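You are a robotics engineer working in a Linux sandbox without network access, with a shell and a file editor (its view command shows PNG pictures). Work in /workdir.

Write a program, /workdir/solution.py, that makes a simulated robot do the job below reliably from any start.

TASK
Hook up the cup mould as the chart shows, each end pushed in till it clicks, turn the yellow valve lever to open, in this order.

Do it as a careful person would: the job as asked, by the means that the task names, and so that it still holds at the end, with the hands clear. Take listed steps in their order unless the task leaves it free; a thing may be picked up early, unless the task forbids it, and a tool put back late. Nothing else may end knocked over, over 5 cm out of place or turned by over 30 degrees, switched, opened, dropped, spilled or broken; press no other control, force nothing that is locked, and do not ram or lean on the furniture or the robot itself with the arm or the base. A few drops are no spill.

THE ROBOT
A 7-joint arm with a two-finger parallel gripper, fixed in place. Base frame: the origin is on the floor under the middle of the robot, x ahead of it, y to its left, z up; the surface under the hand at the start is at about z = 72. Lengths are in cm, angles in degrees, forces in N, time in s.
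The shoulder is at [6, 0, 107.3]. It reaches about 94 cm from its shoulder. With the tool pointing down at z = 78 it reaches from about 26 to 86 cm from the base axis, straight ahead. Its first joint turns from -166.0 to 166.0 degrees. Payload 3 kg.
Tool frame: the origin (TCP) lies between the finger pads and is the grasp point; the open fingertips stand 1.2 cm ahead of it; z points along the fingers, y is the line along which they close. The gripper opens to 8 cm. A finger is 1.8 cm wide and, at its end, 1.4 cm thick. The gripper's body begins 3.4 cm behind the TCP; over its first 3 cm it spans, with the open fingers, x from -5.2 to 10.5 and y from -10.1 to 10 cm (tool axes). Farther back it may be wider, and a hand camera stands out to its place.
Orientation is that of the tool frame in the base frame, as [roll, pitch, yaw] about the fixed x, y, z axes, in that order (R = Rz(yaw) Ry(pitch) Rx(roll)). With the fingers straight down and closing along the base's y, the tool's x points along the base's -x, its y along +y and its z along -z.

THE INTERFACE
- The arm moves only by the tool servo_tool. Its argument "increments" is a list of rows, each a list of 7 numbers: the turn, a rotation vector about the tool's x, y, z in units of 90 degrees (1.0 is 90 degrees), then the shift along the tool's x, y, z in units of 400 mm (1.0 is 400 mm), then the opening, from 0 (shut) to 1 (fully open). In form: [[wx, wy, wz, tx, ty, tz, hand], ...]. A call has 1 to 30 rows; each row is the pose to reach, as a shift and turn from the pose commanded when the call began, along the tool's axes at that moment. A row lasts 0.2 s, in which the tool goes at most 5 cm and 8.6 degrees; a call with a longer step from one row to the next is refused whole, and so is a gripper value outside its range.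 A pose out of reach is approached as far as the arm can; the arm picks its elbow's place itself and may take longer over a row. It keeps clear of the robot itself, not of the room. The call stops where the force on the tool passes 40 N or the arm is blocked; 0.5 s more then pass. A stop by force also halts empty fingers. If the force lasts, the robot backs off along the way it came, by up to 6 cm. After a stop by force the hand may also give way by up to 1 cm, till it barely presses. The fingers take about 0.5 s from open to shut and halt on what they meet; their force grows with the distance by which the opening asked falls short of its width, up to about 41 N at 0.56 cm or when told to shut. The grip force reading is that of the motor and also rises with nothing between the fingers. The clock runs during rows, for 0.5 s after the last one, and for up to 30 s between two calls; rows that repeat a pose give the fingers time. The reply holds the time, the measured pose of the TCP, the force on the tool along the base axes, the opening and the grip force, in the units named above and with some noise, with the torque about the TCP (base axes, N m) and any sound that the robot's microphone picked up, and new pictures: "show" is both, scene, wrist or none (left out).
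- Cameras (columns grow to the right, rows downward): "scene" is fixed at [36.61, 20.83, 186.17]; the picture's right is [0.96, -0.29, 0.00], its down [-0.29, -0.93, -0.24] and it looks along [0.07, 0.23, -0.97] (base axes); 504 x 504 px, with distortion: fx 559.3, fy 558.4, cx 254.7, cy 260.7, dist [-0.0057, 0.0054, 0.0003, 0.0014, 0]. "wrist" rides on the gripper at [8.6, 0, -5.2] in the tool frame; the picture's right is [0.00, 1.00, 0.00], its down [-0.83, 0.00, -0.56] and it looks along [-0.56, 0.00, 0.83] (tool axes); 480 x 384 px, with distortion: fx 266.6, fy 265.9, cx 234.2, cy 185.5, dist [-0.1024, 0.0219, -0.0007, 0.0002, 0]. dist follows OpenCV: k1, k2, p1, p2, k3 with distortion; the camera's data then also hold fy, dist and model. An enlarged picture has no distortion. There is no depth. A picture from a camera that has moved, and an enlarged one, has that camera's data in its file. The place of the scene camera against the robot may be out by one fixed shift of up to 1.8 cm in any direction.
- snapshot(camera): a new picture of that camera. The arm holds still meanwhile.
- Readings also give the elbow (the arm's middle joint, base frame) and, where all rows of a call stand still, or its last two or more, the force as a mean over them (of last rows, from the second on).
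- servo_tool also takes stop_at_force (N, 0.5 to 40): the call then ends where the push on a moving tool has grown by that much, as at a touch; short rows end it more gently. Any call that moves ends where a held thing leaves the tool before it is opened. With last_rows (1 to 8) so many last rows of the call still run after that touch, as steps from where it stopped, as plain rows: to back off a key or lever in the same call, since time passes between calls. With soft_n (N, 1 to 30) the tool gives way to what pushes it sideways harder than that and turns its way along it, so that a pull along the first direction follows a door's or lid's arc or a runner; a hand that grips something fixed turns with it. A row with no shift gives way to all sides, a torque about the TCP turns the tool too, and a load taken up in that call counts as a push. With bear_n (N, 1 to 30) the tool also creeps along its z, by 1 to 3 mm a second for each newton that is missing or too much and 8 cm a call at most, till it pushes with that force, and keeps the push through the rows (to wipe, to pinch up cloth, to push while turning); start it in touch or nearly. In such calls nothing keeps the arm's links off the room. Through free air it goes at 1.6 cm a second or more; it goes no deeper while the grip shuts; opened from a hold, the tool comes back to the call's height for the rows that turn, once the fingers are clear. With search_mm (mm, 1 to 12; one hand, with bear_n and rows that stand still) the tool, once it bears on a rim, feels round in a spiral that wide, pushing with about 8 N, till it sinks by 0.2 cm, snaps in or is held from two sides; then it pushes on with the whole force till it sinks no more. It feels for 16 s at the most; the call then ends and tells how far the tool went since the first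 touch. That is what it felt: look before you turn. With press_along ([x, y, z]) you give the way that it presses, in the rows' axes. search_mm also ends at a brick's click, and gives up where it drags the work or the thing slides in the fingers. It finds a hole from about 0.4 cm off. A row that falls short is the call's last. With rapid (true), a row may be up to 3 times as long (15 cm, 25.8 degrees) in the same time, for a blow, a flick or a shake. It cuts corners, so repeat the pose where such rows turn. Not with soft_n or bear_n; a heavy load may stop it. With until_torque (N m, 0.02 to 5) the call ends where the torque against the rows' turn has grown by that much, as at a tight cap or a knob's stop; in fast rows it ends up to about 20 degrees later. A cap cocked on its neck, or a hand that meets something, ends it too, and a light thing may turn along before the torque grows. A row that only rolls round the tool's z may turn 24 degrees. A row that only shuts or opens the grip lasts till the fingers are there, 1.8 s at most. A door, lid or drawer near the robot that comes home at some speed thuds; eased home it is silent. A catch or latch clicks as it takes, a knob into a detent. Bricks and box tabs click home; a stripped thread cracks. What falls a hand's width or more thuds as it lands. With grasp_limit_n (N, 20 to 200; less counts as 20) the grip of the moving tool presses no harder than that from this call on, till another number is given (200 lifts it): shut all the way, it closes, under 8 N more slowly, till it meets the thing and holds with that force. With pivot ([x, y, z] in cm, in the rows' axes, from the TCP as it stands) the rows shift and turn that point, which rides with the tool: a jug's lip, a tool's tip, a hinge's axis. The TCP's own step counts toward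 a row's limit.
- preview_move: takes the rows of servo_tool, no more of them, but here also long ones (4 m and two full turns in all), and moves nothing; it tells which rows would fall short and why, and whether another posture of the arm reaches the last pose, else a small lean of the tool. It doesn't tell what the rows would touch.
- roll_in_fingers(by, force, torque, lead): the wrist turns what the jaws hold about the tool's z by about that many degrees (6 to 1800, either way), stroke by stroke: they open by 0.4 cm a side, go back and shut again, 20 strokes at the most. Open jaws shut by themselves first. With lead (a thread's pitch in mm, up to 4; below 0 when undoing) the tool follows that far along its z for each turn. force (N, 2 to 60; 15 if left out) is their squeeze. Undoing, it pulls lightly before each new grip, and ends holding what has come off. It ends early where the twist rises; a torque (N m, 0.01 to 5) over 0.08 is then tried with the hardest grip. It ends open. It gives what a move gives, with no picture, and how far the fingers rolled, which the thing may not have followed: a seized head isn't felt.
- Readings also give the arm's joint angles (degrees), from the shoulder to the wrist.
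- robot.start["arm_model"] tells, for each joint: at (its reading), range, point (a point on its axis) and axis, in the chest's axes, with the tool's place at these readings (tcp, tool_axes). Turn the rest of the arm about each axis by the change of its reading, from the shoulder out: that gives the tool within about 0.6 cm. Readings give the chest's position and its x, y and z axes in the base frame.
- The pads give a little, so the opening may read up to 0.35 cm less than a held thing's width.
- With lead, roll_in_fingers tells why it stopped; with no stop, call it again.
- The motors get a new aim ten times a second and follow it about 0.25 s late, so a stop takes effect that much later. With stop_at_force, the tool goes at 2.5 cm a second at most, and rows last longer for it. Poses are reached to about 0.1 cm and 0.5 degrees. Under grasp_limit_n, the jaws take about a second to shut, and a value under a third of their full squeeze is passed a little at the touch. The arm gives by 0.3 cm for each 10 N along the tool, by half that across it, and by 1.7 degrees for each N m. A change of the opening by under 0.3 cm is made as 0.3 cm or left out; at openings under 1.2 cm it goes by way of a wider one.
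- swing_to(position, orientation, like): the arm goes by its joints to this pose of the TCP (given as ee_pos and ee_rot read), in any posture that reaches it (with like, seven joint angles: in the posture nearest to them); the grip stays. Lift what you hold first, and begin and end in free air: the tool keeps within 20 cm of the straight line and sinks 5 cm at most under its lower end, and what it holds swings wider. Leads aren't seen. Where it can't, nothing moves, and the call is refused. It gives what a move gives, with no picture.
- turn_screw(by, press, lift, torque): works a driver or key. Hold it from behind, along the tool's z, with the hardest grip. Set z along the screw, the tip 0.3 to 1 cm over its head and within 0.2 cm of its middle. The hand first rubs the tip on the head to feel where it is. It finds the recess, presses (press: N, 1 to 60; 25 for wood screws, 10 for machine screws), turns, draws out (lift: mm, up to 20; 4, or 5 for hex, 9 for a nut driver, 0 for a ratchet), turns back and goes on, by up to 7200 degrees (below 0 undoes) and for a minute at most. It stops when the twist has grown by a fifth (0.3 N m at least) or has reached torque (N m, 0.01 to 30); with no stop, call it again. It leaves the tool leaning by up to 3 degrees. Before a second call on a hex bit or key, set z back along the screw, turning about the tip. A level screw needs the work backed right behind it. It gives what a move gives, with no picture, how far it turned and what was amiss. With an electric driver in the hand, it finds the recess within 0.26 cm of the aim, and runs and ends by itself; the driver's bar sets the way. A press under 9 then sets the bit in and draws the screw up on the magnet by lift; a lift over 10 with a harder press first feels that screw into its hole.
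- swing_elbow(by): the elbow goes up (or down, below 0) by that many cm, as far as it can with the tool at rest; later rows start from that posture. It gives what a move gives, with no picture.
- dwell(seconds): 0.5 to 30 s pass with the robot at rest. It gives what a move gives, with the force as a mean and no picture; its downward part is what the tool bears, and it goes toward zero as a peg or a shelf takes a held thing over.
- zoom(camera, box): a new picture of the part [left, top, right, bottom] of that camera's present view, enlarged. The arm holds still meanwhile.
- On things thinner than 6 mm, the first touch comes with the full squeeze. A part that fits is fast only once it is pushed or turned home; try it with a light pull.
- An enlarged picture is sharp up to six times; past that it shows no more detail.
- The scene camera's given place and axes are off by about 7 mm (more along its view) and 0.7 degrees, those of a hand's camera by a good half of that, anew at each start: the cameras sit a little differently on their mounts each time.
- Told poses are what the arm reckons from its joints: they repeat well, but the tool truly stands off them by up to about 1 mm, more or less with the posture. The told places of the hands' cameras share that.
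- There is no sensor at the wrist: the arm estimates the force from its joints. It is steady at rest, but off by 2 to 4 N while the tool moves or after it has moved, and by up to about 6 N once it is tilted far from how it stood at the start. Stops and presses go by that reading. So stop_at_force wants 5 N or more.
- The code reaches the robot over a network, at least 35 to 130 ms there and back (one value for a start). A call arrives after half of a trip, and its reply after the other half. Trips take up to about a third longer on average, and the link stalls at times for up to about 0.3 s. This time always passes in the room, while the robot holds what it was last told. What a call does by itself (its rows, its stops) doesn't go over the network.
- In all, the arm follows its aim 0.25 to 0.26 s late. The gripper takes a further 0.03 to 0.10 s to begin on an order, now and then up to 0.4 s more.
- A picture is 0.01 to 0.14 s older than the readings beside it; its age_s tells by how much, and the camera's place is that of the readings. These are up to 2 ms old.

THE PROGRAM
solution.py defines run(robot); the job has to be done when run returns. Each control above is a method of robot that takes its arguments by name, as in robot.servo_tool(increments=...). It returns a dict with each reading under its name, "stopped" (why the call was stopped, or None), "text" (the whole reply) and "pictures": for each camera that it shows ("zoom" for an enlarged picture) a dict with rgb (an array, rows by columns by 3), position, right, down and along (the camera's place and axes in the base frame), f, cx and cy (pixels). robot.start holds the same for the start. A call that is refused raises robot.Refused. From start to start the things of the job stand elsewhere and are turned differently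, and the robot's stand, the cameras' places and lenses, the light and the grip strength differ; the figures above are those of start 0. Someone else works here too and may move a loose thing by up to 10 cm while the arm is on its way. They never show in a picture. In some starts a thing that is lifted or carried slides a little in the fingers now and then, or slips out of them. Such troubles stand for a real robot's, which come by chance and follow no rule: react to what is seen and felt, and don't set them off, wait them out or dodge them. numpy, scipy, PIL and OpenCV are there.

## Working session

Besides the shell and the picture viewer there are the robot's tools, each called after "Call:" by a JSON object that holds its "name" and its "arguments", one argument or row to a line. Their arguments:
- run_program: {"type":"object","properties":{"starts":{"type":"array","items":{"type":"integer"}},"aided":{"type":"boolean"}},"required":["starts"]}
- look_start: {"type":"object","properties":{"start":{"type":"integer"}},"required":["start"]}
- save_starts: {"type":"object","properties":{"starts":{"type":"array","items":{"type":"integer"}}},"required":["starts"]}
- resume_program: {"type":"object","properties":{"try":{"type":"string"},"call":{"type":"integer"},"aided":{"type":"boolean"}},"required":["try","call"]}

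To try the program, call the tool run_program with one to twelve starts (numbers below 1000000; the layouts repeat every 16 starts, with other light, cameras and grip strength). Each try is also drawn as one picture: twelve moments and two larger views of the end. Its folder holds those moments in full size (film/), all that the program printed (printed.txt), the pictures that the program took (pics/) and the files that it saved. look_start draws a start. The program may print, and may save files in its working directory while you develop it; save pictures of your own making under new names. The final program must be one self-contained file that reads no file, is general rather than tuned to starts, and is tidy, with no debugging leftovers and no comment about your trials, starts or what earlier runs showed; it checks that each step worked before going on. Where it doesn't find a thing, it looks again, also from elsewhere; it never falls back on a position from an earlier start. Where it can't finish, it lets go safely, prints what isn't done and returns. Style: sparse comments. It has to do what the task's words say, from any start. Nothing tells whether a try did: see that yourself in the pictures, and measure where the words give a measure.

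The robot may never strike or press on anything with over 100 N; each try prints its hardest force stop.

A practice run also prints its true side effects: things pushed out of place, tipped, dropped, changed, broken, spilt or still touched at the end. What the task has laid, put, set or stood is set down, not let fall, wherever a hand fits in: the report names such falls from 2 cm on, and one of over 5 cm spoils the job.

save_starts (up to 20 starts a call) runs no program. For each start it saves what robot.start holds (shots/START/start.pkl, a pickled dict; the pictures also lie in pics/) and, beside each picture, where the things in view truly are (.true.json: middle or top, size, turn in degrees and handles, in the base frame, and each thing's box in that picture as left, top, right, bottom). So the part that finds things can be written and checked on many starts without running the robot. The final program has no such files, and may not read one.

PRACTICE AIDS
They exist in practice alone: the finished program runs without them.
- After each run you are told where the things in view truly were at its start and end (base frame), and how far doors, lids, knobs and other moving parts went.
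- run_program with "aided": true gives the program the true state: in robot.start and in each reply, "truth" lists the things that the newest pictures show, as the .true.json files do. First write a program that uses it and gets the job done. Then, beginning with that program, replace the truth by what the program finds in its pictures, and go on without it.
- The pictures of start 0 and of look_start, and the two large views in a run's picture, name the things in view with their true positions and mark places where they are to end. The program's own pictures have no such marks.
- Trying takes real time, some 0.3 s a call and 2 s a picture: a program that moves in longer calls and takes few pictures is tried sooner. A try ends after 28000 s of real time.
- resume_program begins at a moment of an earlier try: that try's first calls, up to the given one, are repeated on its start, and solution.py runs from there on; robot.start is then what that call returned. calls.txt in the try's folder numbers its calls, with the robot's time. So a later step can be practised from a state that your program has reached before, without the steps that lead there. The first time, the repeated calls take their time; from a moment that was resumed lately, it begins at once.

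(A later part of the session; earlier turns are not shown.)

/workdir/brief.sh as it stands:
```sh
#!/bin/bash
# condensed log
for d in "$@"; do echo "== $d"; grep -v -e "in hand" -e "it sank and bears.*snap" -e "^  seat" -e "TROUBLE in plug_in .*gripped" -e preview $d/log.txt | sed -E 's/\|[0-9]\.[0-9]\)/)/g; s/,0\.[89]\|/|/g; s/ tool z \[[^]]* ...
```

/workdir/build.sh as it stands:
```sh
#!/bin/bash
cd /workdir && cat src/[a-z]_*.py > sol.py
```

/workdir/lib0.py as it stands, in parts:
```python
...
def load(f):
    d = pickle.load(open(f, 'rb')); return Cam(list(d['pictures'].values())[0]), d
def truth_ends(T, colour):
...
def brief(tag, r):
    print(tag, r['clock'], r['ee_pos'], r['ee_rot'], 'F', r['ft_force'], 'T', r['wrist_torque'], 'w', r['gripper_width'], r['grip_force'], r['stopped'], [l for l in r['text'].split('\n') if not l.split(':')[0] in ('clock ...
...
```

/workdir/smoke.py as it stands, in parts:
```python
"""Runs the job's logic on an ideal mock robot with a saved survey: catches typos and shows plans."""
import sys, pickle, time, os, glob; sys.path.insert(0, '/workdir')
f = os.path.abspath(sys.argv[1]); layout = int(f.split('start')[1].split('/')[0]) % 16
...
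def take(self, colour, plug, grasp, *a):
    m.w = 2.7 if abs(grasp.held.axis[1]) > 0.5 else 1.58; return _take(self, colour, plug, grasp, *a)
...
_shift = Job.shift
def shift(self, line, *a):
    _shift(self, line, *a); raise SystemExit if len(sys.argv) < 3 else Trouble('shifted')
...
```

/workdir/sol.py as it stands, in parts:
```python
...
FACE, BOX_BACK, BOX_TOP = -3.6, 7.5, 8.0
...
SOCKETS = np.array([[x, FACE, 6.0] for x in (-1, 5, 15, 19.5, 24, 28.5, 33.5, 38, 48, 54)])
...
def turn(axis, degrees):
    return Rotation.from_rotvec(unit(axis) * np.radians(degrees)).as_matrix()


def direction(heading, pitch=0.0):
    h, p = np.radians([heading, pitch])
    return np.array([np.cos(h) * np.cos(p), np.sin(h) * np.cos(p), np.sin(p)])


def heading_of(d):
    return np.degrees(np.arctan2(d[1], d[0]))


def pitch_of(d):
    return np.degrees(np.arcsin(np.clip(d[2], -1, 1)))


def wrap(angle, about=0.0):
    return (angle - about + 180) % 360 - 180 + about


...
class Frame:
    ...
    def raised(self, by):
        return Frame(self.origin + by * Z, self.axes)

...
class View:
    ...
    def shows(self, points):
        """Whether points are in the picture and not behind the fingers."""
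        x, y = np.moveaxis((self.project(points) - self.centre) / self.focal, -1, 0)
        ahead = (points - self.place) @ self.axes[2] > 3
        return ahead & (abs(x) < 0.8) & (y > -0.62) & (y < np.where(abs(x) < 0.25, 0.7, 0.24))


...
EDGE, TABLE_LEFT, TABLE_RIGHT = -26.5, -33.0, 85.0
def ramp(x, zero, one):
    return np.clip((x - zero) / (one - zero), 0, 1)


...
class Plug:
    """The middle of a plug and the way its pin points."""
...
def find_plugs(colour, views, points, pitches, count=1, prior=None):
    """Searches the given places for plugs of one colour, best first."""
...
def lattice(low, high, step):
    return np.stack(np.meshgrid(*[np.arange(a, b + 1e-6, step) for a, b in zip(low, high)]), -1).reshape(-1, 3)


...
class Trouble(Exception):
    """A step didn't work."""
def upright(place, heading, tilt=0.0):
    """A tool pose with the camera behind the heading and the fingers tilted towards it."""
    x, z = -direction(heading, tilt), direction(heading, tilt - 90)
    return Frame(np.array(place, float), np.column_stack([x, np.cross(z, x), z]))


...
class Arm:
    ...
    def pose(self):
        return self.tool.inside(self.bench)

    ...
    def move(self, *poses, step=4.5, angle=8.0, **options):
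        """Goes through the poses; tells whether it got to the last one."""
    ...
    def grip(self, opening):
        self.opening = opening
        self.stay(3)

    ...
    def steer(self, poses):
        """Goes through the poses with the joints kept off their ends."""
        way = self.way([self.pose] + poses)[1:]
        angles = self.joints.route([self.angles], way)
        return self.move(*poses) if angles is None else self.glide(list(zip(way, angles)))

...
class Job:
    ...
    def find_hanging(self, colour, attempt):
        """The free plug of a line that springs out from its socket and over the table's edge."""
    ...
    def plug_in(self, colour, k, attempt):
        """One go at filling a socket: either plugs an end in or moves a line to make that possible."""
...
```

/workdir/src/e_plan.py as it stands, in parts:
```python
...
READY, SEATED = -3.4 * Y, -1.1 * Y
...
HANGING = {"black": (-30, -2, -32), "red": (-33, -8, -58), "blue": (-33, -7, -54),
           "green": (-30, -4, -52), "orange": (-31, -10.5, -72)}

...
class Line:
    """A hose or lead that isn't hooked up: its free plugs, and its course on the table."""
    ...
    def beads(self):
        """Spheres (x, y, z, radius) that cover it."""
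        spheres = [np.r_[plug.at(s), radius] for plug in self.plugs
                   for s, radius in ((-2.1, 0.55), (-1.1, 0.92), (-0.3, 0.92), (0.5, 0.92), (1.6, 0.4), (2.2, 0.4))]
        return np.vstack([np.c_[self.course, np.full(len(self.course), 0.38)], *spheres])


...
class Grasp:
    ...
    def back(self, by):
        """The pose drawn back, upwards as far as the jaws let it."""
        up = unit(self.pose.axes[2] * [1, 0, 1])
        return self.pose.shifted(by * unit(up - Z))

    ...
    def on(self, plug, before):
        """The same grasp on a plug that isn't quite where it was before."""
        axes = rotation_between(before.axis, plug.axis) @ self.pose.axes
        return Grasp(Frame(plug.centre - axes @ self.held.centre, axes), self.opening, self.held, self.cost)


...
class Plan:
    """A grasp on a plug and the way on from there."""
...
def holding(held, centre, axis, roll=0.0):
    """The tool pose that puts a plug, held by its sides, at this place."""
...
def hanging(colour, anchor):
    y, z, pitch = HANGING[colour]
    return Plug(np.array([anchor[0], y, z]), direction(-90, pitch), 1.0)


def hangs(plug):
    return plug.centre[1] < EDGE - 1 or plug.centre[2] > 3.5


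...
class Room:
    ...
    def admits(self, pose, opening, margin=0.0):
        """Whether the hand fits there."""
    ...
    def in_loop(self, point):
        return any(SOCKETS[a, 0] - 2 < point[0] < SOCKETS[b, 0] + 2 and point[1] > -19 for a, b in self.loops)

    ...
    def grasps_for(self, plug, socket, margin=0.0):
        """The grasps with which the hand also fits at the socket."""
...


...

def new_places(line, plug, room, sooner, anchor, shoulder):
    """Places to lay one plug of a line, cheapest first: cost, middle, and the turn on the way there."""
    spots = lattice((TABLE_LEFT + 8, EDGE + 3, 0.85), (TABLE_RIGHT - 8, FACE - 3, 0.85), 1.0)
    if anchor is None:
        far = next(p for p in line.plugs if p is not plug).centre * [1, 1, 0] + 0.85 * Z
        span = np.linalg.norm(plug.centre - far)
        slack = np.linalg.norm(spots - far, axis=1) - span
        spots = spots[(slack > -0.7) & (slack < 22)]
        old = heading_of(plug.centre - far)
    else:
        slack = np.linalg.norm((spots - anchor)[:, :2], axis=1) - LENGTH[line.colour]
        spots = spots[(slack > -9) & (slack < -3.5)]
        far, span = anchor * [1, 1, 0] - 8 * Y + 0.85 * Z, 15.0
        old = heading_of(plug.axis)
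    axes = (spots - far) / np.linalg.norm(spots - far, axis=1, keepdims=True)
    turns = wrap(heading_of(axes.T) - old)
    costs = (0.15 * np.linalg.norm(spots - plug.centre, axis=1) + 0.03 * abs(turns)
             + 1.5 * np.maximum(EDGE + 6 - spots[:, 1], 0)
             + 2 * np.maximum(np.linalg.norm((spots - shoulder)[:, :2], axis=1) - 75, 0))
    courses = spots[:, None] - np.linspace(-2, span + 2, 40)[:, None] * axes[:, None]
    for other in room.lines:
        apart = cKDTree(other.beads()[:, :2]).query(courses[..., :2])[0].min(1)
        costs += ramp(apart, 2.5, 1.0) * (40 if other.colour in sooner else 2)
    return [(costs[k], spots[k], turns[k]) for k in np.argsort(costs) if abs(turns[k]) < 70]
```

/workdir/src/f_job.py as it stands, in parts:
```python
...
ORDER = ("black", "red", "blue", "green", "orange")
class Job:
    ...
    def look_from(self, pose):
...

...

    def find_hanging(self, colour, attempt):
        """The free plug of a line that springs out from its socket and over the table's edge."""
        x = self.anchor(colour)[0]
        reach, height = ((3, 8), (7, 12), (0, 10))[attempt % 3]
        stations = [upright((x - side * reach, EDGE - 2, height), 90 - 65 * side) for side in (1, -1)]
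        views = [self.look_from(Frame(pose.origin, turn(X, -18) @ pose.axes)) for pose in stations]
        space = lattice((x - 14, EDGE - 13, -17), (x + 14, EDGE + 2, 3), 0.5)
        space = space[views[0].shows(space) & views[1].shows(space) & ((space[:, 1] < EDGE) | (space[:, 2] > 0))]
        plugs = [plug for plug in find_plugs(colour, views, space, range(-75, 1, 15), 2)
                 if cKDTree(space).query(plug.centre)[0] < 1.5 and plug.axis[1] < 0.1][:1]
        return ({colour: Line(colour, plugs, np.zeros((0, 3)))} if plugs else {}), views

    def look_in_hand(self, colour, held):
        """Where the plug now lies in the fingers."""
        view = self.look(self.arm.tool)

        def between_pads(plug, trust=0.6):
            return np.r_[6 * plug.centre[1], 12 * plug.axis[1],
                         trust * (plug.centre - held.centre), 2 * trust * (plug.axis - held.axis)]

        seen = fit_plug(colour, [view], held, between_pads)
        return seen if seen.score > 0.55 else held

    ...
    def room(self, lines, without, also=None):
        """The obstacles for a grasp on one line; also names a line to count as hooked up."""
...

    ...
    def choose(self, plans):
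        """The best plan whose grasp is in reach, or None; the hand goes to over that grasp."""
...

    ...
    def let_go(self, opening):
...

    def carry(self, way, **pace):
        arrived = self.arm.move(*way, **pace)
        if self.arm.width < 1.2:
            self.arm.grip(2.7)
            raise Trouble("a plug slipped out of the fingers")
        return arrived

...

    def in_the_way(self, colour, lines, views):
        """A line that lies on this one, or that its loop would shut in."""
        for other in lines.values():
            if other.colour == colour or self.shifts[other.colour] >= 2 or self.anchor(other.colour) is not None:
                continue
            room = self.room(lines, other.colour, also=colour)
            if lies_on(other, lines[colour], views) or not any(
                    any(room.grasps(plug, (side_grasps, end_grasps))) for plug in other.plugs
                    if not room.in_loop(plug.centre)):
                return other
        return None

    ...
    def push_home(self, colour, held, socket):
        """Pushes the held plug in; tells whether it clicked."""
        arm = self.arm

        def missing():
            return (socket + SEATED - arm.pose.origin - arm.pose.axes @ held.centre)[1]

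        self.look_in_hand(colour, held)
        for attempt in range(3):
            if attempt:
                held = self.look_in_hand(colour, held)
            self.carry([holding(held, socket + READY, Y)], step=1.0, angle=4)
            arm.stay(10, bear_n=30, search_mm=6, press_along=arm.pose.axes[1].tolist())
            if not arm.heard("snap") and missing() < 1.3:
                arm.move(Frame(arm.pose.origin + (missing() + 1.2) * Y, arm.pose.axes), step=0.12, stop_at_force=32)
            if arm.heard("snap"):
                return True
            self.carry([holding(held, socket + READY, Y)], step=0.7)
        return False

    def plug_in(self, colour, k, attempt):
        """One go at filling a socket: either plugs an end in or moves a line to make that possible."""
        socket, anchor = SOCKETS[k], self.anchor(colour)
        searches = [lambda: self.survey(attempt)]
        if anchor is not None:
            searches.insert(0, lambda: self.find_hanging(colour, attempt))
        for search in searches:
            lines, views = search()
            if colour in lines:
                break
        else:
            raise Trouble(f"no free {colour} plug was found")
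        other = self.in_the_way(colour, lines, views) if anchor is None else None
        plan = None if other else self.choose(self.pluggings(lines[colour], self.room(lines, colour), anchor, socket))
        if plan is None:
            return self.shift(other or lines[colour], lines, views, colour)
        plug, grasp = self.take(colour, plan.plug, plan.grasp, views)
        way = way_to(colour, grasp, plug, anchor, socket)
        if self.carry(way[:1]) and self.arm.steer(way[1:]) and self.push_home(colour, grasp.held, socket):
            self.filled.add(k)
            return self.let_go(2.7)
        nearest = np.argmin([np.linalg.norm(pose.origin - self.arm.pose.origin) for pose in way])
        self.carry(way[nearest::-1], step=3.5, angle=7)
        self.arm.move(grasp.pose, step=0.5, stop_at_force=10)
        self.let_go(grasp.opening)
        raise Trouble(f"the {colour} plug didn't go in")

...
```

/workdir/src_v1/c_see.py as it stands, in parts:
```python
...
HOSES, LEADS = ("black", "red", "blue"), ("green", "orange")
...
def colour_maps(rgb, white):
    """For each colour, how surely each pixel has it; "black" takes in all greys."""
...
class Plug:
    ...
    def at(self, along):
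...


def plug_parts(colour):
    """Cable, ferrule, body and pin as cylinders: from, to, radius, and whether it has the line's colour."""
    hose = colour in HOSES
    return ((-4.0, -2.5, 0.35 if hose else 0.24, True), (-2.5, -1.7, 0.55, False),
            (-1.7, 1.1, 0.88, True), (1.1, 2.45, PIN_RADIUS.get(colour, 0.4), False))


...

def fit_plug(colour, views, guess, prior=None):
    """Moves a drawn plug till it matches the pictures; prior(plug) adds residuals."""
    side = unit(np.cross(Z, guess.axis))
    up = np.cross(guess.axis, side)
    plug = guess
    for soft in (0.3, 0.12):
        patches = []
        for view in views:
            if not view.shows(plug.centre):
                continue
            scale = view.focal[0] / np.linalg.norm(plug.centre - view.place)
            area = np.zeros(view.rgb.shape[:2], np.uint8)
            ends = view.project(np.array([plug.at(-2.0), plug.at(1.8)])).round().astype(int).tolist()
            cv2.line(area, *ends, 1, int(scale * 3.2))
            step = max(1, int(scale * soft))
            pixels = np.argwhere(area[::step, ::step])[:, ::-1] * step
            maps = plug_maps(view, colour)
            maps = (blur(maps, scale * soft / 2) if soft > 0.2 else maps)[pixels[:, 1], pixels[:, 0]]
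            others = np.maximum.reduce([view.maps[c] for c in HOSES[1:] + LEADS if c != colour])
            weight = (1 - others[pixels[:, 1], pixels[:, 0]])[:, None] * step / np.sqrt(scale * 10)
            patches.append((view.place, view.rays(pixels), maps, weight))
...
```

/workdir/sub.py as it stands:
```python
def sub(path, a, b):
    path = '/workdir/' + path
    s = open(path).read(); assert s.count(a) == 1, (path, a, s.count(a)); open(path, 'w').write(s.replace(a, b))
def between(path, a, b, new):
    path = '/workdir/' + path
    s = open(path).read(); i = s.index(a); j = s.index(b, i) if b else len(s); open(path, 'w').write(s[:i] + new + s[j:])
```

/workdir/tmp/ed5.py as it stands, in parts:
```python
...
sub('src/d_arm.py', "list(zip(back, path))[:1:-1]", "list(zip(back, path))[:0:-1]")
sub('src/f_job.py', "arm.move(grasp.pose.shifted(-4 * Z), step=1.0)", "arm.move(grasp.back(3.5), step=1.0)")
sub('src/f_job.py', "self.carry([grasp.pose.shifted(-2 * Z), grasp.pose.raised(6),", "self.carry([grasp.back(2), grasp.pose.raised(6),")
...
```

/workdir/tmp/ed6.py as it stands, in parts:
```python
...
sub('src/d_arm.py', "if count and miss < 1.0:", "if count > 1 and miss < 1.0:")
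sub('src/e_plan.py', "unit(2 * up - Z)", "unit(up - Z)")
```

```bash
cd /workdir && cat > tmp/ed8.py <<'EOF'
import sys; sys.path.insert(0,'/workdir')
from sub import *
between('src/e_plan.py', 'def new_places(', None, '''def new_places(line, plug, room, sooner, shoulder):
    """Yields ways to lay one plug of a loose line, each with its cost, cheapest first."""
    spots = lattice((TABLE_LEFT + 8, EDGE + 3, 0.85), (TABLE_RIGHT - 8, FACE - 3, 0.85), 1.0)
    far = next(p for p in line.plugs if p is not plug).centre * [1, 1, 0] + 0.85 * Z
    span = np.linalg.norm(plug.centre - far)
    slack = np.linalg.norm(spots - far, axis=1) - span
    spots = spots[(slack > -0.7) & (slack < 22) & (np.linalg.norm(spots - plug.centre, axis=1) > 2)]
    axes = (spots - far) / np.linalg.norm(spots - far, axis=1, keepdims=True)
    turns = wrap(heading_of(axes.T) - heading_of(plug.centre - far))
    costs = (0.15 * np.linalg.norm(spots - plug.centre, axis=1) + 0.03 * abs(turns)
             + 1.5 * np.maximum(EDGE + 6 - spots[:, 1], 0)
             + 2 * np.maximum(np.linalg.norm((spots - shoulder)[:, :2], axis=1) - 75, 0))
    courses = spots[:, None] - np.linspace(-2, span + 2, 40)[:, None] * axes[:, None]
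    for other in room.lines:
        apart = cKDTree(other.beads()[:, :2]).query(courses[..., :2])[0].min(1)
        costs += ramp(apart, 2.5, 1.0) * (40 if other.colour in sooner else 2)
    for k in np.argsort(costs):
        if abs(turns[k]) < 70:
            yield costs[k], Plug(spots[k], direction(heading_of(plug.axis) + turns[k]))
''')
between('src/f_job.py', '    def shift(self', '    def in_the_way', '''    def layings(self, line, lines, first):
        """Plans that lay a plug where it can be taken by its sides, or let it hang if the other one is in."""
        colour, anchor = line.colour, self.anchor(line.colour)
        now, later = self.room(lines, colour), self.room(lines, colour, also=first if first != colour else None)

        def usable(goal):
            return not later.in_loop(goal.centre) and all(
                any(later.grasps_for(goal, SOCKETS[k], 0.6)) for k in self.sockets[colour])

        for plug in line.plugs:
            grasps = sorted(now.grasps(plug, (side_grasps, end_grasps)), key=lambda grasp: grasp.cost)[:6]
            if not plug.score or not grasps:
                continue
            if anchor is None:
                places = new_places(line, plug, now, ORDER[:ORDER.index(colour)], self.arm.shoulder)
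                goals = itertools.islice(((cost, goal) for cost, goal in places if usable(goal)), 3)
            else:
                goals = [] if hangs(plug) else [(0, hanging(colour, anchor))]
            for (cost, goal), grasp in itertools.product(goals, grasps):
                level = Plug(goal.centre * [1, 1, 0] + 7 * Z, direction(heading_of(goal.axis)))
                above = grasp.on(level, plug)
                down = above.on(goal, level).pose.raised(0.1)
                if now.admits(down, grasp.opening):
                    way = [grasp.back(2), grasp.pose.raised(7 - plug.centre[2]), above.pose, down.raised(2), down]
                    yield Plan(plug, grasp, way, cost + grasp.cost + 30 * now.in_loop(plug.centre))

    def shift(self, line, lines, views, first):
        self.shifts[line.colour] += 1
        plan = self.choose(self.layings(line, lines, first)) if self.shifts[line.colour] < 7 else None
        if plan is None:
            raise Trouble(f"there is no way to move the {line.colour} line")
        _, grasp = self.take(line.colour, plan.plug, plan.grasp, views)
        self.carry([grasp.back(2)] + plan.way[1:-1])
        self.arm.move(plan.way[-1], step=0.5, stop_at_force=10)
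        self.let_go(grasp.opening)

''')
between('src/f_job.py', '    def carry(self', '    def layings', '''    def carry(self, way):
        arrived = self.arm.move(way[0], step=1.0, angle=4) and (len(way) == 1 or self.arm.steer(way[1:]))
        if self.arm.width < 1.2:
            self.arm.grip(2.7)
            raise Trouble("a plug slipped out of the fingers")
        return arrived

''')
sub('src/f_job.py', "self.carry([holding(held, socket + READY, Y)], step=1.0, angle=4)", "self.carry([holding(held, socket + READY, Y)])")
sub('src/f_job.py', "self.carry([holding(held, socket + READY, Y)], step=0.7)", "self.carry([holding(held, socket + READY, Y)])")
sub('src/f_job.py', "if self.carry(way[:1]) and self.arm.steer(way[1:]) and self.push_home(", "if self.carry(way) and self.push_home(")
sub('src/f_job.py', "self.carry(way[nearest::-1], step=3.5, angle=7)", "self.carry(way[nearest::-1])")
EOF
python tmp/ed8.py && ./build.sh && python smoke.py runs/021_start8/071_survey.pkl red,green 2>&1 | tail -8
```

```text
             ~^^^^^^^^^^^^^^^
  File "/workdir/sol.py", line 1133, in plug_in
    return self.shift(other or lines[colour], lines, views, colour)
           ~~~~~~~~~~^^^^^^^^^^^^^^^^^^^^^^^^^^^^^^^^^^^^^^^^^^^^^^
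  File "/workdir/smoke.py", line 47, in shift
    _shift(self, line, *a); raise SystemExit if len(sys.argv) < 3 else Trouble('shifted')
                            ^^^^^^^^^^^^^^^^^^^^^^^^^^^^^^^^^^^^^^^^^^^^^^^^^^^^^^^^^^^^^
sol.Trouble: shifted
```

Call:
{"name": "run_program", "arguments": {
  "starts": [8,4,5,7],
  "aided": true
}}

```text
start 8: the program ran to its end; ended at 267 s after 136 calls; force stops 0; side effects: none; picture: runs/028_start8/film.png
truly, at the start (base frame, cm): red hose middle [30.6, 47.3, 72.9]; red coupling middle [24.2, 62.8, 72.8], turned 89.0 degrees; red coupling middle [35.2, 31.1, 72.9], turned -76.0 degrees; blue hose middle [33.6, 42.1, 72.5]; blue coupling middle [20.5, 51.8, 72.8], turned -79.0 degrees; blue coupling middle [47.1, 33.0, 72.8], turned -135.0 degrees; black hose middle [37.3, 32.6, 73.4]; black coupling middle [24.4, 35.6, 72.9], turned -102.0 degrees; black coupling middle [49.6, 27.8, 72.9], turned -113.0 degrees; green lead middle [52.9, 14.9, 72.5]; green plug middle [44.1, 26.1, 72.8], turned -26.0 degrees; green plug middle [61.4, 3.5, 72.8], turned -54.0 degrees; orange lead middle [62.8, 4.8, 72.4]; orange plug middle [49.4, 15.7, 72.8], turned 41.0 degrees; orange plug middle [76.2, -6.1, 72.8], turned 75.0 degrees; yellow valve lever middle [37.3, 54.7, 82.1], turned to 0.0 degrees (shut 0.0, open 90.0)
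truly, at the end (base frame, cm): red hose middle [30.6, 47.3, 72.9]; red coupling middle [24.2, 62.8, 72.8], turned 82.0 degrees; red coupling middle [35.2, 31.1, 72.9], turned -78.0 degrees; blue hose middle [33.6, 42.1, 72.5]; blue coupling middle [20.5, 51.8, 72.8], turned -79.0 degrees; blue coupling middle [47.1, 33.0, 72.8], turned -135.0 degrees; black hose middle [43.7, 23.5, 75.6]; black coupling middle [52.6, 32.8, 78.0], turned 135.0 degrees; black coupling middle [35.1, 14.9, 70.3], turned 137.0 degrees; green lead middle [52.9, 14.9, 72.5]; green plug middle [44.1, 26.1, 72.8], turned -26.0 degrees; green plug middle [61.4, 3.5, 72.8], turned -54.0 degrees; orange lead middle [62.8, 4.8, 72.4]; orange plug middle [49.4, 15.7, 72.8], turned 41.0 degrees; orange plug middle [76.2, -6.1, 72.8], turned 75.0 degrees; yellow valve lever middle [37.3, 54.7, 82.1], turned to 0.0 degrees (shut 0.0, open 90.0)
truly, parts that move: yellow valve lever turns from 0 (shut) to 90 (open) degrees: 0 at the start, 0 to 0 on the way, 0 at the end
trying again: the black plug is no longer where it was
trying again: the black plug is no longer where it was
trying again: the black plug is no longer where it was
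trying again: the black plug is no longer where it was
trying again: the black plug is no longer where it was
stopped: the black plug is no longer where it was
not hooked up: black, red, blue, green, orange
the valve isn't open

start 4: the program ran to its end; ended at 653 s after 404 calls; force stops 0; side effects: none; picture: runs/028_start4/film.png
truly, at the start (base frame, cm): red hose middle [33.9, 52.4, 72.5]; red coupling middle [22.6, 64.8, 72.8], turned 105.0 degrees; red coupling middle [45.3, 40.0, 72.8], turned -43.0 degrees; blue hose middle [26.0, 51.8, 72.5]; blue coupling middle [37.4, 40.3, 72.8], turned -91.0 degrees; black hose middle [44.5, 46.8, 72.6]; black coupling middle [34.0, 54.9, 72.8], turned -37.0 degrees; black coupling middle [55.0, 38.6, 72.8], turned 142.0 degrees; green lead middle [58.7, 36.4, 72.5]; green plug middle [48.3, 46.2, 72.8], turned 36.0 degrees; green plug middle [69.0, 26.6, 72.8], turned 55.0 degrees; orange lead middle [63.2, 22.9, 72.4]; orange plug middle [51.5, 35.7, 72.8], turned 40.0 degrees; orange plug middle [74.8, 10.1, 72.8], turned 49.0 degrees; yellow valve lever middle [40.9, 65.3, 82.1], turned to 0.0 degrees (shut 0.0, open 90.0)
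truly, at the end (base frame, cm): red hose middle [40.7, 47.7, 77.7]; red coupling middle [39.5, 60.0, 78.0], turned 148.0 degrees; red coupling middle [52.9, 46.6, 78.0], turned -41.0 degrees; blue hose middle [35.3, 52.8, 78.0]; blue coupling middle [46.6, 53.0, 78.0], turned -38.0 degrees; blue coupling middle [35.3, 64.3, 78.0], turned 135.0 degrees; black hose middle [47.9, 41.5, 77.4]; black coupling middle [49.8, 49.8, 78.0], turned -131.0 degrees; black coupling middle [56.1, 43.4, 78.0], turned -51.0 degrees; green lead middle [61.1, 27.7, 76.9]; green plug middle [69.9, 29.6, 78.0], turned -34.0 degrees; green plug middle [62.8, 36.7, 78.0], turned -132.0 degrees; orange lead middle [61.3, 27.1, 77.1]; orange plug middle [74.2, 25.4, 78.0], turned -44.0 degrees; orange plug middle [59.7, 39.9, 78.0], turned -27.0 degrees; yellow valve lever middle [40.9, 68.5, 82.1], turned to 90.0 degrees (shut 0.0, open 90.0)
truly, parts that move: yellow valve lever turns from 0 (shut) to 90 (open) degrees: 0 at the start, 0 to 90 on the way, 90 at the end
trying again: the orange plug wasn't gripped
all hooked up and the valve is open

start 5: the program ran to its end; ended at 628 s after 393 calls; force stops 1, the hardest at 40 N; side effects: none; picture: runs/028_start5/film.png
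truly, at the start (base frame, cm): red hose middle [40.9, 47.5, 72.5]; red coupling middle [29.0, 59.4, 72.8], turned 107.0 degrees; red coupling middle [52.9, 35.7, 72.8], turned -40.0 degrees; blue hose middle [33.3, 42.5, 72.5]; blue coupling middle [23.7, 55.7, 72.8], turned -165.0 degrees; blue coupling middle [42.9, 29.4, 72.8], turned -100.0 degrees; black hose middle [52.8, 26.3, 72.6]; black coupling middle [44.7, 36.9, 72.8], turned 38.0 degrees; black coupling middle [61.1, 16.0, 72.8], turned 38.0 degrees; green lead middle [67.9, 19.3, 72.5]; green plug middle [60.8, 31.6, 72.8], turned -28.0 degrees; green plug middle [74.2, 6.5, 72.8], turned 67.0 degrees; orange lead middle [68.4, 9.1, 72.4]; orange plug middle [54.3, 19.1, 72.8], turned 6.0 degrees; orange plug middle [82.4, -1.0, 72.8], turned 147.0 degrees; yellow valve lever middle [44.4, 54.7, 82.1], turned to 0.0 degrees (shut 0.0, open 90.0)
truly, at the end (base frame, cm): red hose middle [44.2, 37.1, 77.7]; red coupling middle [43.1, 49.4, 78.0], turned 143.0 degrees; red coupling middle [56.5, 36.0, 78.0], turned -45.0 degrees; blue hose middle [38.9, 42.2, 78.1]; blue coupling middle [50.1, 42.4, 78.0], turned -37.0 degrees; blue coupling middle [38.8, 53.7, 78.0], turned 135.0 degrees; black hose middle [51.4, 30.9, 77.5]; black coupling middle [59.7, 32.8, 78.0], turned -45.0 degrees; black coupling middle [53.3, 39.2, 78.0], turned 135.0 degrees; green lead middle [64.6, 17.1, 76.9]; green plug middle [73.4, 19.0, 78.0], turned 19.0 degrees; green plug middle [66.3, 26.1, 78.0], turned -48.0 degrees; orange lead middle [64.9, 16.5, 77.1]; orange plug middle [77.7, 14.8, 78.0], turned -36.0 degrees; orange plug middle [63.2, 29.3, 78.0], turned -19.0 degrees; yellow valve lever middle [44.4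, 57.9, 82.1], turned to 90.0 degrees (shut 0.0, open 90.0)
truly, parts that move: yellow valve lever turns from 0 (shut) to 90 (open) degrees: 0 at the start, 0 to 90 on the way, 90 at the end
all hooked up and the valve is open

start 7: the program ran to its end; ended at 694 s after 445 calls; force stops 0; side effects: none; picture: runs/028_start7/film.png
truly, at the start (base frame, cm): red hose middle [30.1, 57.3, 72.5]; red coupling middle [18.3, 69.3, 72.8], turned 107.0 degrees; red coupling middle [41.9, 45.3, 72.8], turned -41.0 degrees; blue hose middle [35.7, 59.2, 72.5]; blue coupling middle [23.4, 69.8, 72.8], turned -152.0 degrees; blue coupling middle [48.1, 48.5, 72.8], turned -87.0 degrees; black hose middle [47.2, 45.6, 72.6]; black coupling middle [37.4, 54.6, 72.8], turned -42.0 degrees; black coupling middle [57.0, 36.6, 72.8], turned 137.0 degrees; green lead middle [57.4, 31.8, 72.5]; green plug middle [45.0, 39.0, 72.8], turned 49.0 degrees; green plug middle [69.7, 24.7, 72.8], turned 68.0 degrees; orange lead middle [52.9, 24.4, 72.4]; orange plug middle [39.2, 35.0, 72.8], turned 50.0 degrees; orange plug middle [66.6, 13.8, 72.8], turned 58.0 degrees; yellow valve lever middle [37.4, 68.8, 82.1], turned to 0.0 degrees (shut 0.0, open 90.0)
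truly, at the end (base frame, cm): red hose middle [37.2, 51.3, 77.5]; red coupling middle [49.4, 50.1, 78.0], turned 134.0 degrees; red coupling middle [36.0, 63.5, 78.0], turned -44.0 degrees; blue hose middle [31.7, 56.3, 77.8]; blue coupling middle [31.7, 67.8, 78.0], turned 130.0 degrees; blue coupling middle [43.1, 56.5, 78.0], turned 79.0 degrees; black hose middle [44.3, 45.1, 77.3]; black coupling middle [46.2, 53.3, 78.0], turned 171.0 degrees; black coupling middle [52.6, 46.9, 78.0], turned -140.0 degrees; green lead middle [57.8, 31.2, 77.0]; green plug middle [59.3, 40.2, 78.0], turned -21.0 degrees; green plug middle [66.4, 33.1, 78.0], turned -74.0 degrees; orange lead middle [57.8, 30.7, 76.8]; orange plug middle [56.2, 43.4, 78.0], turned -79.0 degrees; orange plug middle [70.6, 28.9, 78.0], turned -60.0 degrees; yellow valve lever middle [37.4, 72.0, 82.1], turned to 90.0 degrees (shut 0.0, open 90.0)
truly, parts that move: yellow valve lever turns from 0 (shut) to 90 (open) degrees: 0 at the start, 0 to 90 on the way, 90 at the end
trying again: the blue plug didn't go in
all hooked up and the valve is open
```

```bash
cd /workdir && cat > odd.sh <<'EOF'
#!/bin/bash
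# only the unusual lines of a log, with the line before
for d in "$@"; do echo "== $d"; W=260 ./brief.sh $d | grep -v -e "TROUBLE in plug_in.*\(gripped\|longer\|slipped\|no way\)" -e "bear_n.*sank" -e "stop_at_force': 32.*snap" | grep -B${B:-2} -E "TROUBLE|REFUSED|servo_tool|swing_to|False" | sed -E 's/ held \[[^]]*\]//; s/ERR mm//' | cut -c1-${W:-200} | head -${N:-30}; done
EOF
chmod +x odd.sh; N=8 ./odd.sh runs/028_start8; ./odd.sh runs/028_start4 runs/028_start5 runs/028_start7; ls runs/028_start8/pics | sed -n '8,24p' | tr '\n' ' '
```

```text
== runs/028_start8
#47 t76 hanging black (29,-30,-1.7|-87) [ 28.85 -29.73 -1.7 ] h-87 p-31 s4.05 [0 0 0] deg 3
 chose cost 0.0 margin 13 q [-48, 32, 51, 157, -105, 18, -127]
 TROUBLE in take the black plug is no longer where it was
#63 t111 hanging black (29,-30,-1.7|-87) [ 28.87 -29.74 -1.71] h-87 p-31 s3.76 [ 0 -1 0] deg 3
 chose cost 0.0 margin 14 q [-49, 32, 51, 157, -107, 18, -125]
 TROUBLE in take the black plug is no longer where it was
#79 t144 hanging black (29,-30,-1.8|-88) [ 28.87 -29.72 -1.79] h-88 p-32 s4.03 [ 0 0 -1] deg 3
 chose cost 0.0 margin 14 q [-48, 32, 50, 157, -107, 17, -125]
== runs/028_start4
#342 t539 hanging orange (33,-31,-9.6|2) [ 32.76 -31.01 -9.56] h2 p-57 s1.99 [ 2 0 10] deg 34
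 chose cost 4.0 margin 17 q [8, 41, 6, 150, 139, 60, -47]
 #352 servo_tool {} ['out of reach, approached as far as the arm can: row 2 (row 2: joint 5, 7 at its end (1 is at the shoulder); short by 0.3 cm and 9.0 degrees)'] F [2.1, 0.8, -0.2] w 4.39 q [95, 80
 #353 servo_tool {'stop_at_force': 10} ['out of reach, approached as far as the arm can: row 1 (row 1: joint 5, 7 at its end (1 is at the shoulder); short by 0.3 cm and 6.0 degrees)'] F [3.0, -1.4, -2
 TROUBLE in take the orange plug wasn't gripped
== runs/028_start5
 chose None q [46, 6, 20, 124, 2, 60, 20]
 chose cost 3.5 margin 35 q [15, 28, 3, 132, 22, 6, -42]
 #25 servo_tool {} stopped in row 1: the force on the tool passed its limit at 40 N (the readings are from after the stop); the c [] F [-1.0, -0.4, -0.6] w 2.68 q [10, 37, 8, 127, 23, 2, -45]
--
#380 check [0, 1, 2, 3, 4, 5, 6, 7, 8, 9]
#384 lever -20
 #387 servo_tool {'stop_at_force': 18} stopped in row 26: F; [] F [0.3, -1.1, -1.2] w 0.0 q [47, 40, 6, 106, -28, 14, 32]
== runs/028_start7
 #209 push blue -1.0 True off [-0.03 -0.14 0.04]
#217 t331 hanging blue (-0,-33,-6.9|-89) [ -0.33 -33.14 -6.92] h-89 p-54 s2.80 [0 0 2] deg 2
 #224 REFUSED swing_to it found no way there; nothing moved [147.0, 58.0, -41.0, 126.0, 141.0, 4.0, -62.0]
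 chose cost 0.0 margin 17 q [140, 55, -38, 122, 159, 0, -87]
 #230 took blue [ -0.36 -33.18 -7.02] h-89 p-54 s1.00  [1 0 1] deg 2 w 1.58 q [140, 66, -37, 116, 154, 5, -75]
 #232 servo_tool {} ['out of reach, approached as far as the arm can: row 6 (row 6: joint 5, 6 at its end (1 is at the shoulder); short by 1.4 cm and 4.0 degrees)'] F [-0.4, -0.7, -2.6] w 1.58 q [77, 
 #233 servo_tool {} ['out of reach, approached as far as the arm can: row 1 (row 1: joint 5, 6 at its end (1 is at the shoulder); short by 0.8 cm and 3.0 degrees)'] F [0.3, 0.3, -2.4] w 1.58 q [76, 42
 #236 servo_tool {} ["out of reach, approached as far as the arm can: row 3 (row 3: the arm would meet the robot's body; short by 0.6 cm and 0.0 degrees)"] F [0.5, 0.3, -1.6] w 4.39 q [140, 59, -37, 1
 TROUBLE in plug_in the blue plug didn't go in
005_wrist.png 007_wrist.json 007_wrist.png 010_wrist.json 010_wrist.png 012_wrist.json 012_wrist.png 016_wrist.json 016_wrist.png 018_wrist.json 018_wrist.png 021_wrist.json 021_wrist.png 027_wrist.json 027_wrist.png 045_wrist.json 045_wrist.png 
```

```bash
cd /workdir && ls runs/028_start8/pics/*.png | sed -n '11,15p'; ls runs/028_start4/pics/*.png | awk -F/ '$NF>"335" && $NF<"375"' | tr '\n' ' '; awk '$1>=20 && $1<=28' runs/028_start5/q.txt; awk '$1>=221 && $1<=233' runs/028_start7/q.txt; grep -A1 "#24 took\|#25 " runs/028_start5/log.txt | cut -c1-420
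```

```text
runs/028_start8/pics/027_wrist.png
runs/028_start8/pics/045_wrist.png
runs/028_start8/pics/054_wrist.png
runs/028_start8/pics/058_wrist.png
runs/028_start8/pics/068_wrist.png
runs/028_start4/pics/342_wrist.png runs/028_start4/pics/349_wrist.png runs/028_start4/pics/351_wrist.png runs/028_start4/pics/353_wrist.png runs/028_start4/pics/359_wrist.png runs/028_start4/pics/374_wrist.png 20 t34.8 swing_to [15, 28, 3, 132, 22, 6, -42] [2, 0, -1, 0, 4, 1, -3] [59.87, 15.64, 80.21]
23 t36.5 servo_tool [11, 32, 7, 130, 24, 6, -45]  [60.2, 15.74, 77.88]
24 t38.6 servo_tool [10, 37, 8, 127, 23, 2, -46]  [60.54, 15.98, 74.45]
25 t39.5 servo_tool [10, 37, 8, 127, 23, 2, -45]  [60.63, 15.99, 74.55]
26 t40.7 servo_tool [10, 34, 8, 129, 23, 3, -45]  [60.29, 15.76, 76.39]
27 t41.8 swing_to [4, 34, 7, 129, 28, 4, -49] [0, 0, 0, 0, -1, 0, 1] [61.75, 7.9, 76.5]
28 t43.4 servo_tool [3, 37, 8, 128, 28, 1, -50]  [61.72, 7.96, 74.66]
221 t341.8 swing_to [140, 35, -47, 136, 70, -1, -14] [2, 2, -2, 0, 3, 2, -2] [17.73, 52.91, 86.2]
222 t343.3 swing_to [140, 42, -42, 130, 107, -1, -44] [0, 0, 0, 0, -2, 0, 2] [15.5, 50.63, 81.28]
223 t344.7 swing_to [141, 49, -40, 126, 134, 0, -66] [0, 0, 0, 0, -1, 0, 2] [13.24, 48.34, 76.5]
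225 t346.7 servo_tool [140, 55, -38, 122, 159, 0, -87]  [10.97, 46.19, 71.58]
228 t348.5 servo_tool [140, 59, -37, 120, 158, 2, -83]  [11.42, 46.57, 69.14]
229 t350.6 servo_tool [140, 66, -37, 116, 154, 5, -75]  [11.99, 47.29, 65.83]
230 t352.0 servo_tool [140, 66, -37, 116, 154, 5, -75]  [11.99, 47.29, 65.82]
231 t353.1 servo_tool [140, 62, -37, 119, 155, 4, -77]  [11.67, 46.84, 67.77]
232 t355.1 servo_tool [77, 42, 7, 104, 163, -32, -141]  [15.62, 47.43, 77.24]
233 t355.9 servo_tool [76, 42, 8, 104, 163, -33, -142]  [15.63, 47.38, 77.27]
   #25 servo_tool {} stopped in row 1: the force on the tool passed its limit at 40 N (the readings are from after the stop); the c [] F [-1.0, -0.4, -0.6] w 2.68 q [10, 37, 8, 127, 23, 2, -45]
  #25 took black [ 41.42 -15.54   0.85] h-7 p0 s0.71 ERR mm [-1  0 -1] deg 3 held [-0. -1. -0.] tool z [ 0.05  0.25 -0.97] w 2.68 q [10, 37, 8, 127, 23, 2, -45]
  shifted black for black to [ 47.26 -21.88   6.48]
```

```bash
cd /workdir && python mont.py tmp/m.png 3 runs/028_start8/pics/054_wrist.png runs/028_start8/pics/058_wrist.png runs/028_start8/pics/045_wrist.png runs/028_start4/pics/342_wrist.png runs/028_start4/pics/349_wrist.png runs/028_start4/pics/351_wrist.png; sed -n '44,60p' runs/028_start8/calls.txt | grep snap; sed -n '336,352p' runs/028_start4/calls.txt | grep snap; cat mont.py
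```

```text
44 70.4 s snapshot
47 76.3 s snapshot
55 94.4 s snapshot
60 105.2 s snapshot
339 533.2 s snapshot
342 539.0 s snapshot
350 554.0 s snapshot
import sys,cv2,numpy as np
out,cols=sys.argv[1],int(sys.argv[2]); fs=sys.argv[3:]
v=[cv2.imread(f) for f in fs]; H=max(i.shape[0] for i in v); Wd=max(i.shape[1] for i in v)
t=[]
for f,i in zip(fs,v):
    c=np.zeros((H,Wd,3),np.uint8); c[:i.shape[0],:i.shape[1]]=i; cv2.putText(c,f.split('/')[-1][:-4],(5,15),0,0.5,(0,255,255),1); t.append(c)
while len(t)%cols: t.append(t[0]*0)
cv2.imwrite(out,np.vstack([np.hstack(t[i:i+cols]) for i in range(0,len(t),cols)]))
```

View /workdir/tmp/m.png

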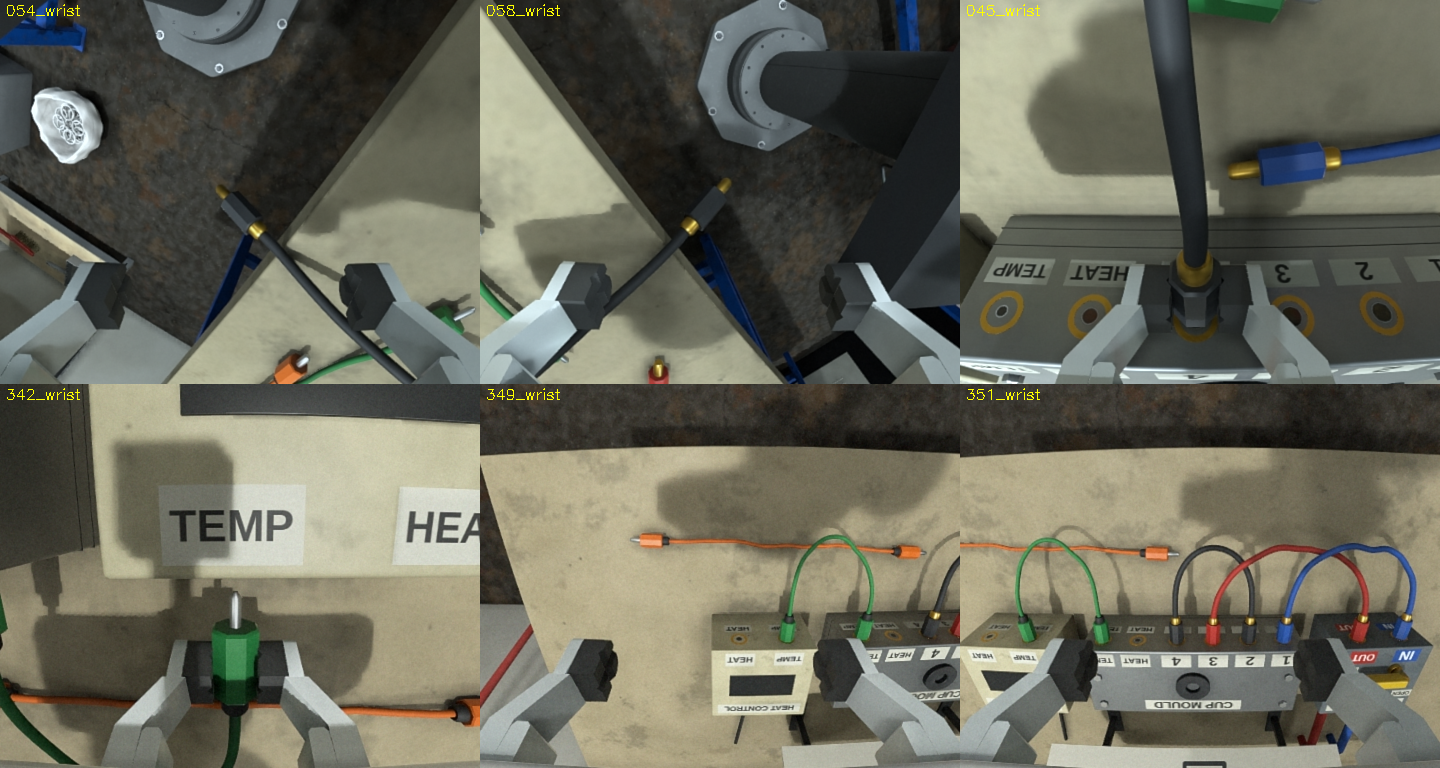

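```bash
cd /workdir && ls runs/028_start4/pics/*.png | awk -F/ '$NF>"374"{print $NF}' | head -8 | tr '\n' ' '; python - <<'EOF'
import glob, cv2, numpy as np
f = sorted(glob.glob('/workdir/runs/028_start4/pics/*wrist.png')); k = [i for i, x in enumerate(f) if '374' in x][0]
ims = [cv2.imread(x) for x in ['/workdir/runs/028_start8/pics/068_wrist.png'] + f[k + 1:k + 4]]
cv2.imwrite('/workdir/tmp/m.png', np.vstack([np.hstack(ims[:2]), np.hstack(ims[2:])]))
EOF
```

```text
374_wrist.png 382_wrist.png 385_wrist.png 394_wrist.png 404_wrist.png 407_wrist.png 416_wrist.png 423_wrist.png 
```

View /workdir/tmp/m.png

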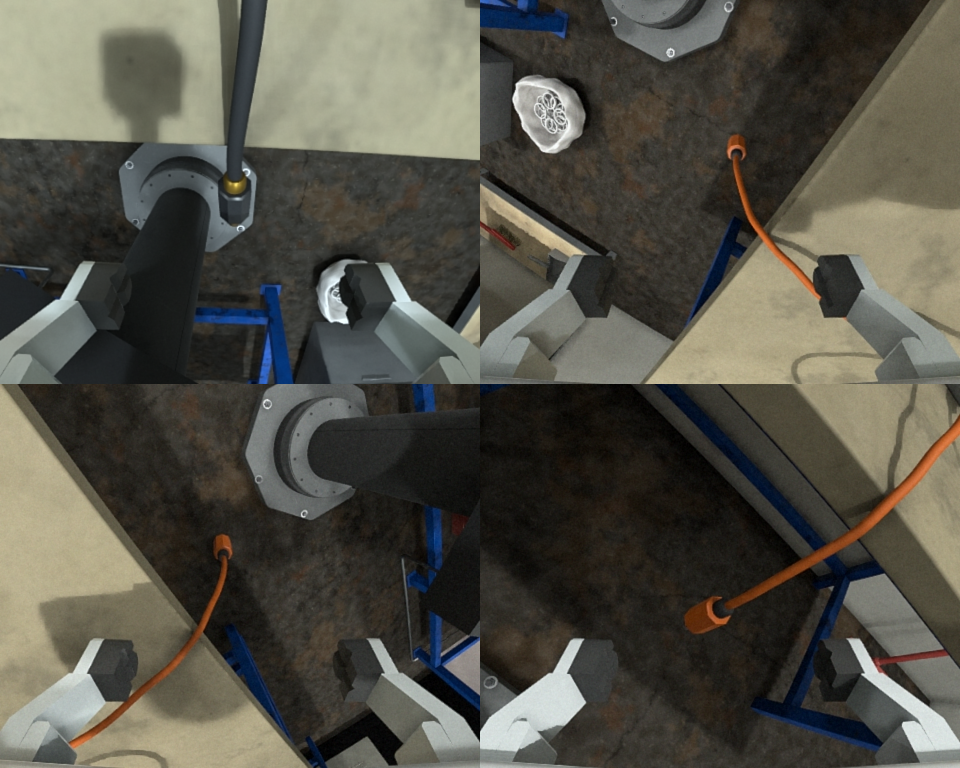

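```bash
cd /workdir && cat > tmp/ed9.py <<'EOF'
import sys; sys.path.insert(0,'/workdir')
from sub import *
sub('src/c_see.py', "return ((-4.0, -2.5,", "return ((-9.0, -2.5,")
sub('src/c_see.py', '''def fit_plug(colour, views, guess, prior=None):
    """Moves a drawn plug till it matches the pictures; prior(plug) adds residuals."""''', '''def fit_plug(colour, views, guess, prior=None):
    """Moves a drawn plug till it matches the pictures; prior(plug) adds residuals."""
    # A hanging line runs straight for longer.
    rear = -5.5 if guess.axis[2] < -0.7 else -2.0''')
sub('src/c_see.py', "plug.at(-2.0), plug.at(1.8)", "plug.at(rear), plug.at(1.8)")
EOF
python tmp/ed9.py; ./build.sh; cat > tmp/t_hang2.py <<'EOF'
import sys, pickle, glob; sys.path.insert(0,'/workdir')
import numpy as np, sol; from sol import *
from lib0 import truth_ends
np.set_printoptions(precision=1, suppress=True, linewidth=200)
res = {}
for f in sorted(sum([glob.glob(p + '/*hanging.pkl') for p in sys.argv[1:]], [])):
    (lines, views, white), bench, truth, filled, sockets, sh = pickle.load(open(f, 'rb'))
    half = [c for c in sockets if len(filled & set(sockets[c])) == 1]
    colour = list(lines)[0] if lines else half[-1]
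    key = (f.split('/')[1], colour)
    if key in res: continue
    for v in views: v.maps = colour_maps(v.rgb, white)
    job = Job.__new__(Job); job.sockets, job.filled = sockets, filled
    it = iter(views); job.look_from = lambda pose: next(it)
    found, _ = job.find_hanging(colour, 0)
    E = [((c - bench.origin) @ bench.axes, d @ bench.axes) for c, d in truth_ends(truth, colour)] if truth else []
    E = [e for e in E if e[0][1] < -20]
    if not found or not E: res[key] = 'none' if not found else 'notruth'; continue
    p = found[colour].plugs[0]; c, d = E[0]
    res[key] = '%s/%.0f' % (np.round((p.centre - c) * 10).astype(int).tolist(), np.degrees(np.arccos(min(1, d @ p.axis)))) + (' true %s p%.0f h%.0f' % (c[1:], pitch_of(d), heading_of(d)) if colour in LEADS else '')
for c in ORDER: print(c, '; '.join(v.replace(', ', ',') for k, v in res.items() if k[1] == c))
EOF
python tmp/t_hang2.py 'runs/02[1678]_*'
```

```text
black [0,0,1]/2; [-1,0,2]/0; [1,-1,2]/4; [0,1,1]/0; [0,0,2]/1; [0,-1,2]/2; [0,1,1]/2; [0,0,1]/1; [0,1,1]/1; [-1,0,0]/3; [1,-1,1]/2; [0,0,0]/1; [1,0,1]/2; [0,0,0]/3
red [1,-1,0]/2; [-2,1,2]/2; [1,0,0]/0; [0,1,1]/3; [1,-1,1]/1; [0,-1,2]/1; [0,2,2]/2; [0,-1,1]/3; [0,1,1]/3; [0,-1,0]/3; [1,-1,1]/3; [0,0,0]/1; [0,-1,2]/4
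blue [1,0,0]/1; [-3,1,2]/2; [0,1,1]/3; [1,-1,1]/3; [0,-1,0]/2; [0,2,1]/2; [0,-1,1]/2; [0,0,1]/3; [0,-1,1]/4; [1,0,1]/2; [0,-1,0]/2; [0,0,2]/3
green [0,1,1]/1 true [-30.2  -4.2] p-50 h-79; [1,-2,1]/4 true [-30.2  -4.4] p-53 h-93; [-1,-1,-1]/3 true [-30.3  -4.3] p-52 h-90; [0,-1,1]/4 true [-30.1  -4.4] p-53 h-93
orange [1,-1,2]/3 true [-30.9 -10.7] p-77 h-98; [-1,-1,1]/3 true [-29.9 -11. ] p-84 h-72; [-1,1,1]/3 true [-30.2 -10.9] p-83 h-90; [2,0,11]/30 true [-31.  -10.6] p-77 h-82; [0,0,0]/2 true [-31.1 -10.7] p-76 h-90; [1,-1,2]/3 true [-31.  -10.8] p-77 h-82
```

```bash
cd /workdir && cat > tmp/ed10.py <<'EOF'
import sys; sys.path.insert(0,'/workdir')
from sub import *
between('src/f_job.py', '    def find_hanging(', '    def look_in_hand', '''    def find_hanging(self, colour, attempt):
        """The free plug of a line that springs out from its socket and over the table's edge."""
        usual = hanging(colour, self.anchor(colour))
        x = usual.centre[0]
        reach, height = ((3, 8), (7, 12), (0, 10))[attempt % 3]
        stations = [upright((x - side * reach, EDGE - 2, height), 90 - 65 * side) for side in (1, -1)]
        views = [self.look_from(Frame(pose.origin, turn(X, -18) @ pose.axes)) for pose in stations]
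        space = lattice((x - 14, EDGE - 13, -17), (x + 14, EDGE + 2, 3), 0.5)
        space = space[views[0].shows(space) & views[1].shows(space) & ((space[:, 1] < EDGE) | (space[:, 2] > 0))]
        pitches = pitch_of(usual.axis) + np.array([-10, 0, 15, 30])
        found = find_plugs(colour, views, space, pitches, 2, lambda plug: 0.7 * (plug.axis - usual.axis))
        plugs = [plug for plug in found if cKDTree(space).query(plug.centre)[0] < 1.5 and plug.axis[1] < 0.1][:1]
        return ({colour: Line(colour, plugs, np.zeros((0, 3)))} if plugs else {}), views

''')
sub('src/e_plan.py', '"orange": (-31, -10.5, -72)', '"orange": (-31, -10.7, -78)')
EOF
python tmp/ed10.py; ./build.sh; python tmp/t_hang2.py 'runs/02[1678]_*'
```

```text
black [0,0,1]/2; [-1,0,2]/0; [1,-1,2]/2; [0,1,1]/0; [0,0,2]/1; [0,-1,2]/2; [0,1,1]/2; [0,0,1]/1; [0,1,1]/1; [-1,0,0]/3; [1,-1,1]/2; [0,0,0]/1; [1,0,1]/2; [0,0,0]/3
red [1,-1,0]/2; [-2,1,2]/2; [1,0,0]/0; [0,1,1]/3; [1,-1,1]/1; [0,-1,2]/1; [0,2,2]/2; [0,-1,1]/3; [0,1,2]/3; [0,-1,0]/3; [1,-1,1]/3; [0,0,0]/1; [0,-1,2]/4
blue [1,0,0]/1; [-2,1,2]/2; [0,1,1]/3; [1,-1,1]/3; [0,-1,0]/2; [0,2,1]/1; [0,-1,1]/2; [0,0,1]/3; [0,-1,1]/4; [1,0,1]/2; [0,-1,0]/2; [0,0,2]/3
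green [0,1,1]/1 true [-30.2  -4.2] p-50 h-79; [1,-2,1]/4 true [-30.2  -4.4] p-53 h-93; [-1,-1,-1]/2 true [-30.3  -4.3] p-52 h-90; [0,-1,1]/4 true [-30.1  -4.4] p-53 h-93
orange [1,-1,2]/3 true [-30.9 -10.7] p-77 h-98; [-1,-1,1]/3 true [-29.9 -11. ] p-84 h-72; [-4,1,-1]/23 true [-30.2 -10.9] p-83 h-90; [0,-2,1]/5 true [-31.  -10.6] p-77 h-82; [0,0,0]/2 true [-31.1 -10.7] p-76 h-90; [1,-1,2]/3 true [-31.  -10.8] p-77 h-82
```

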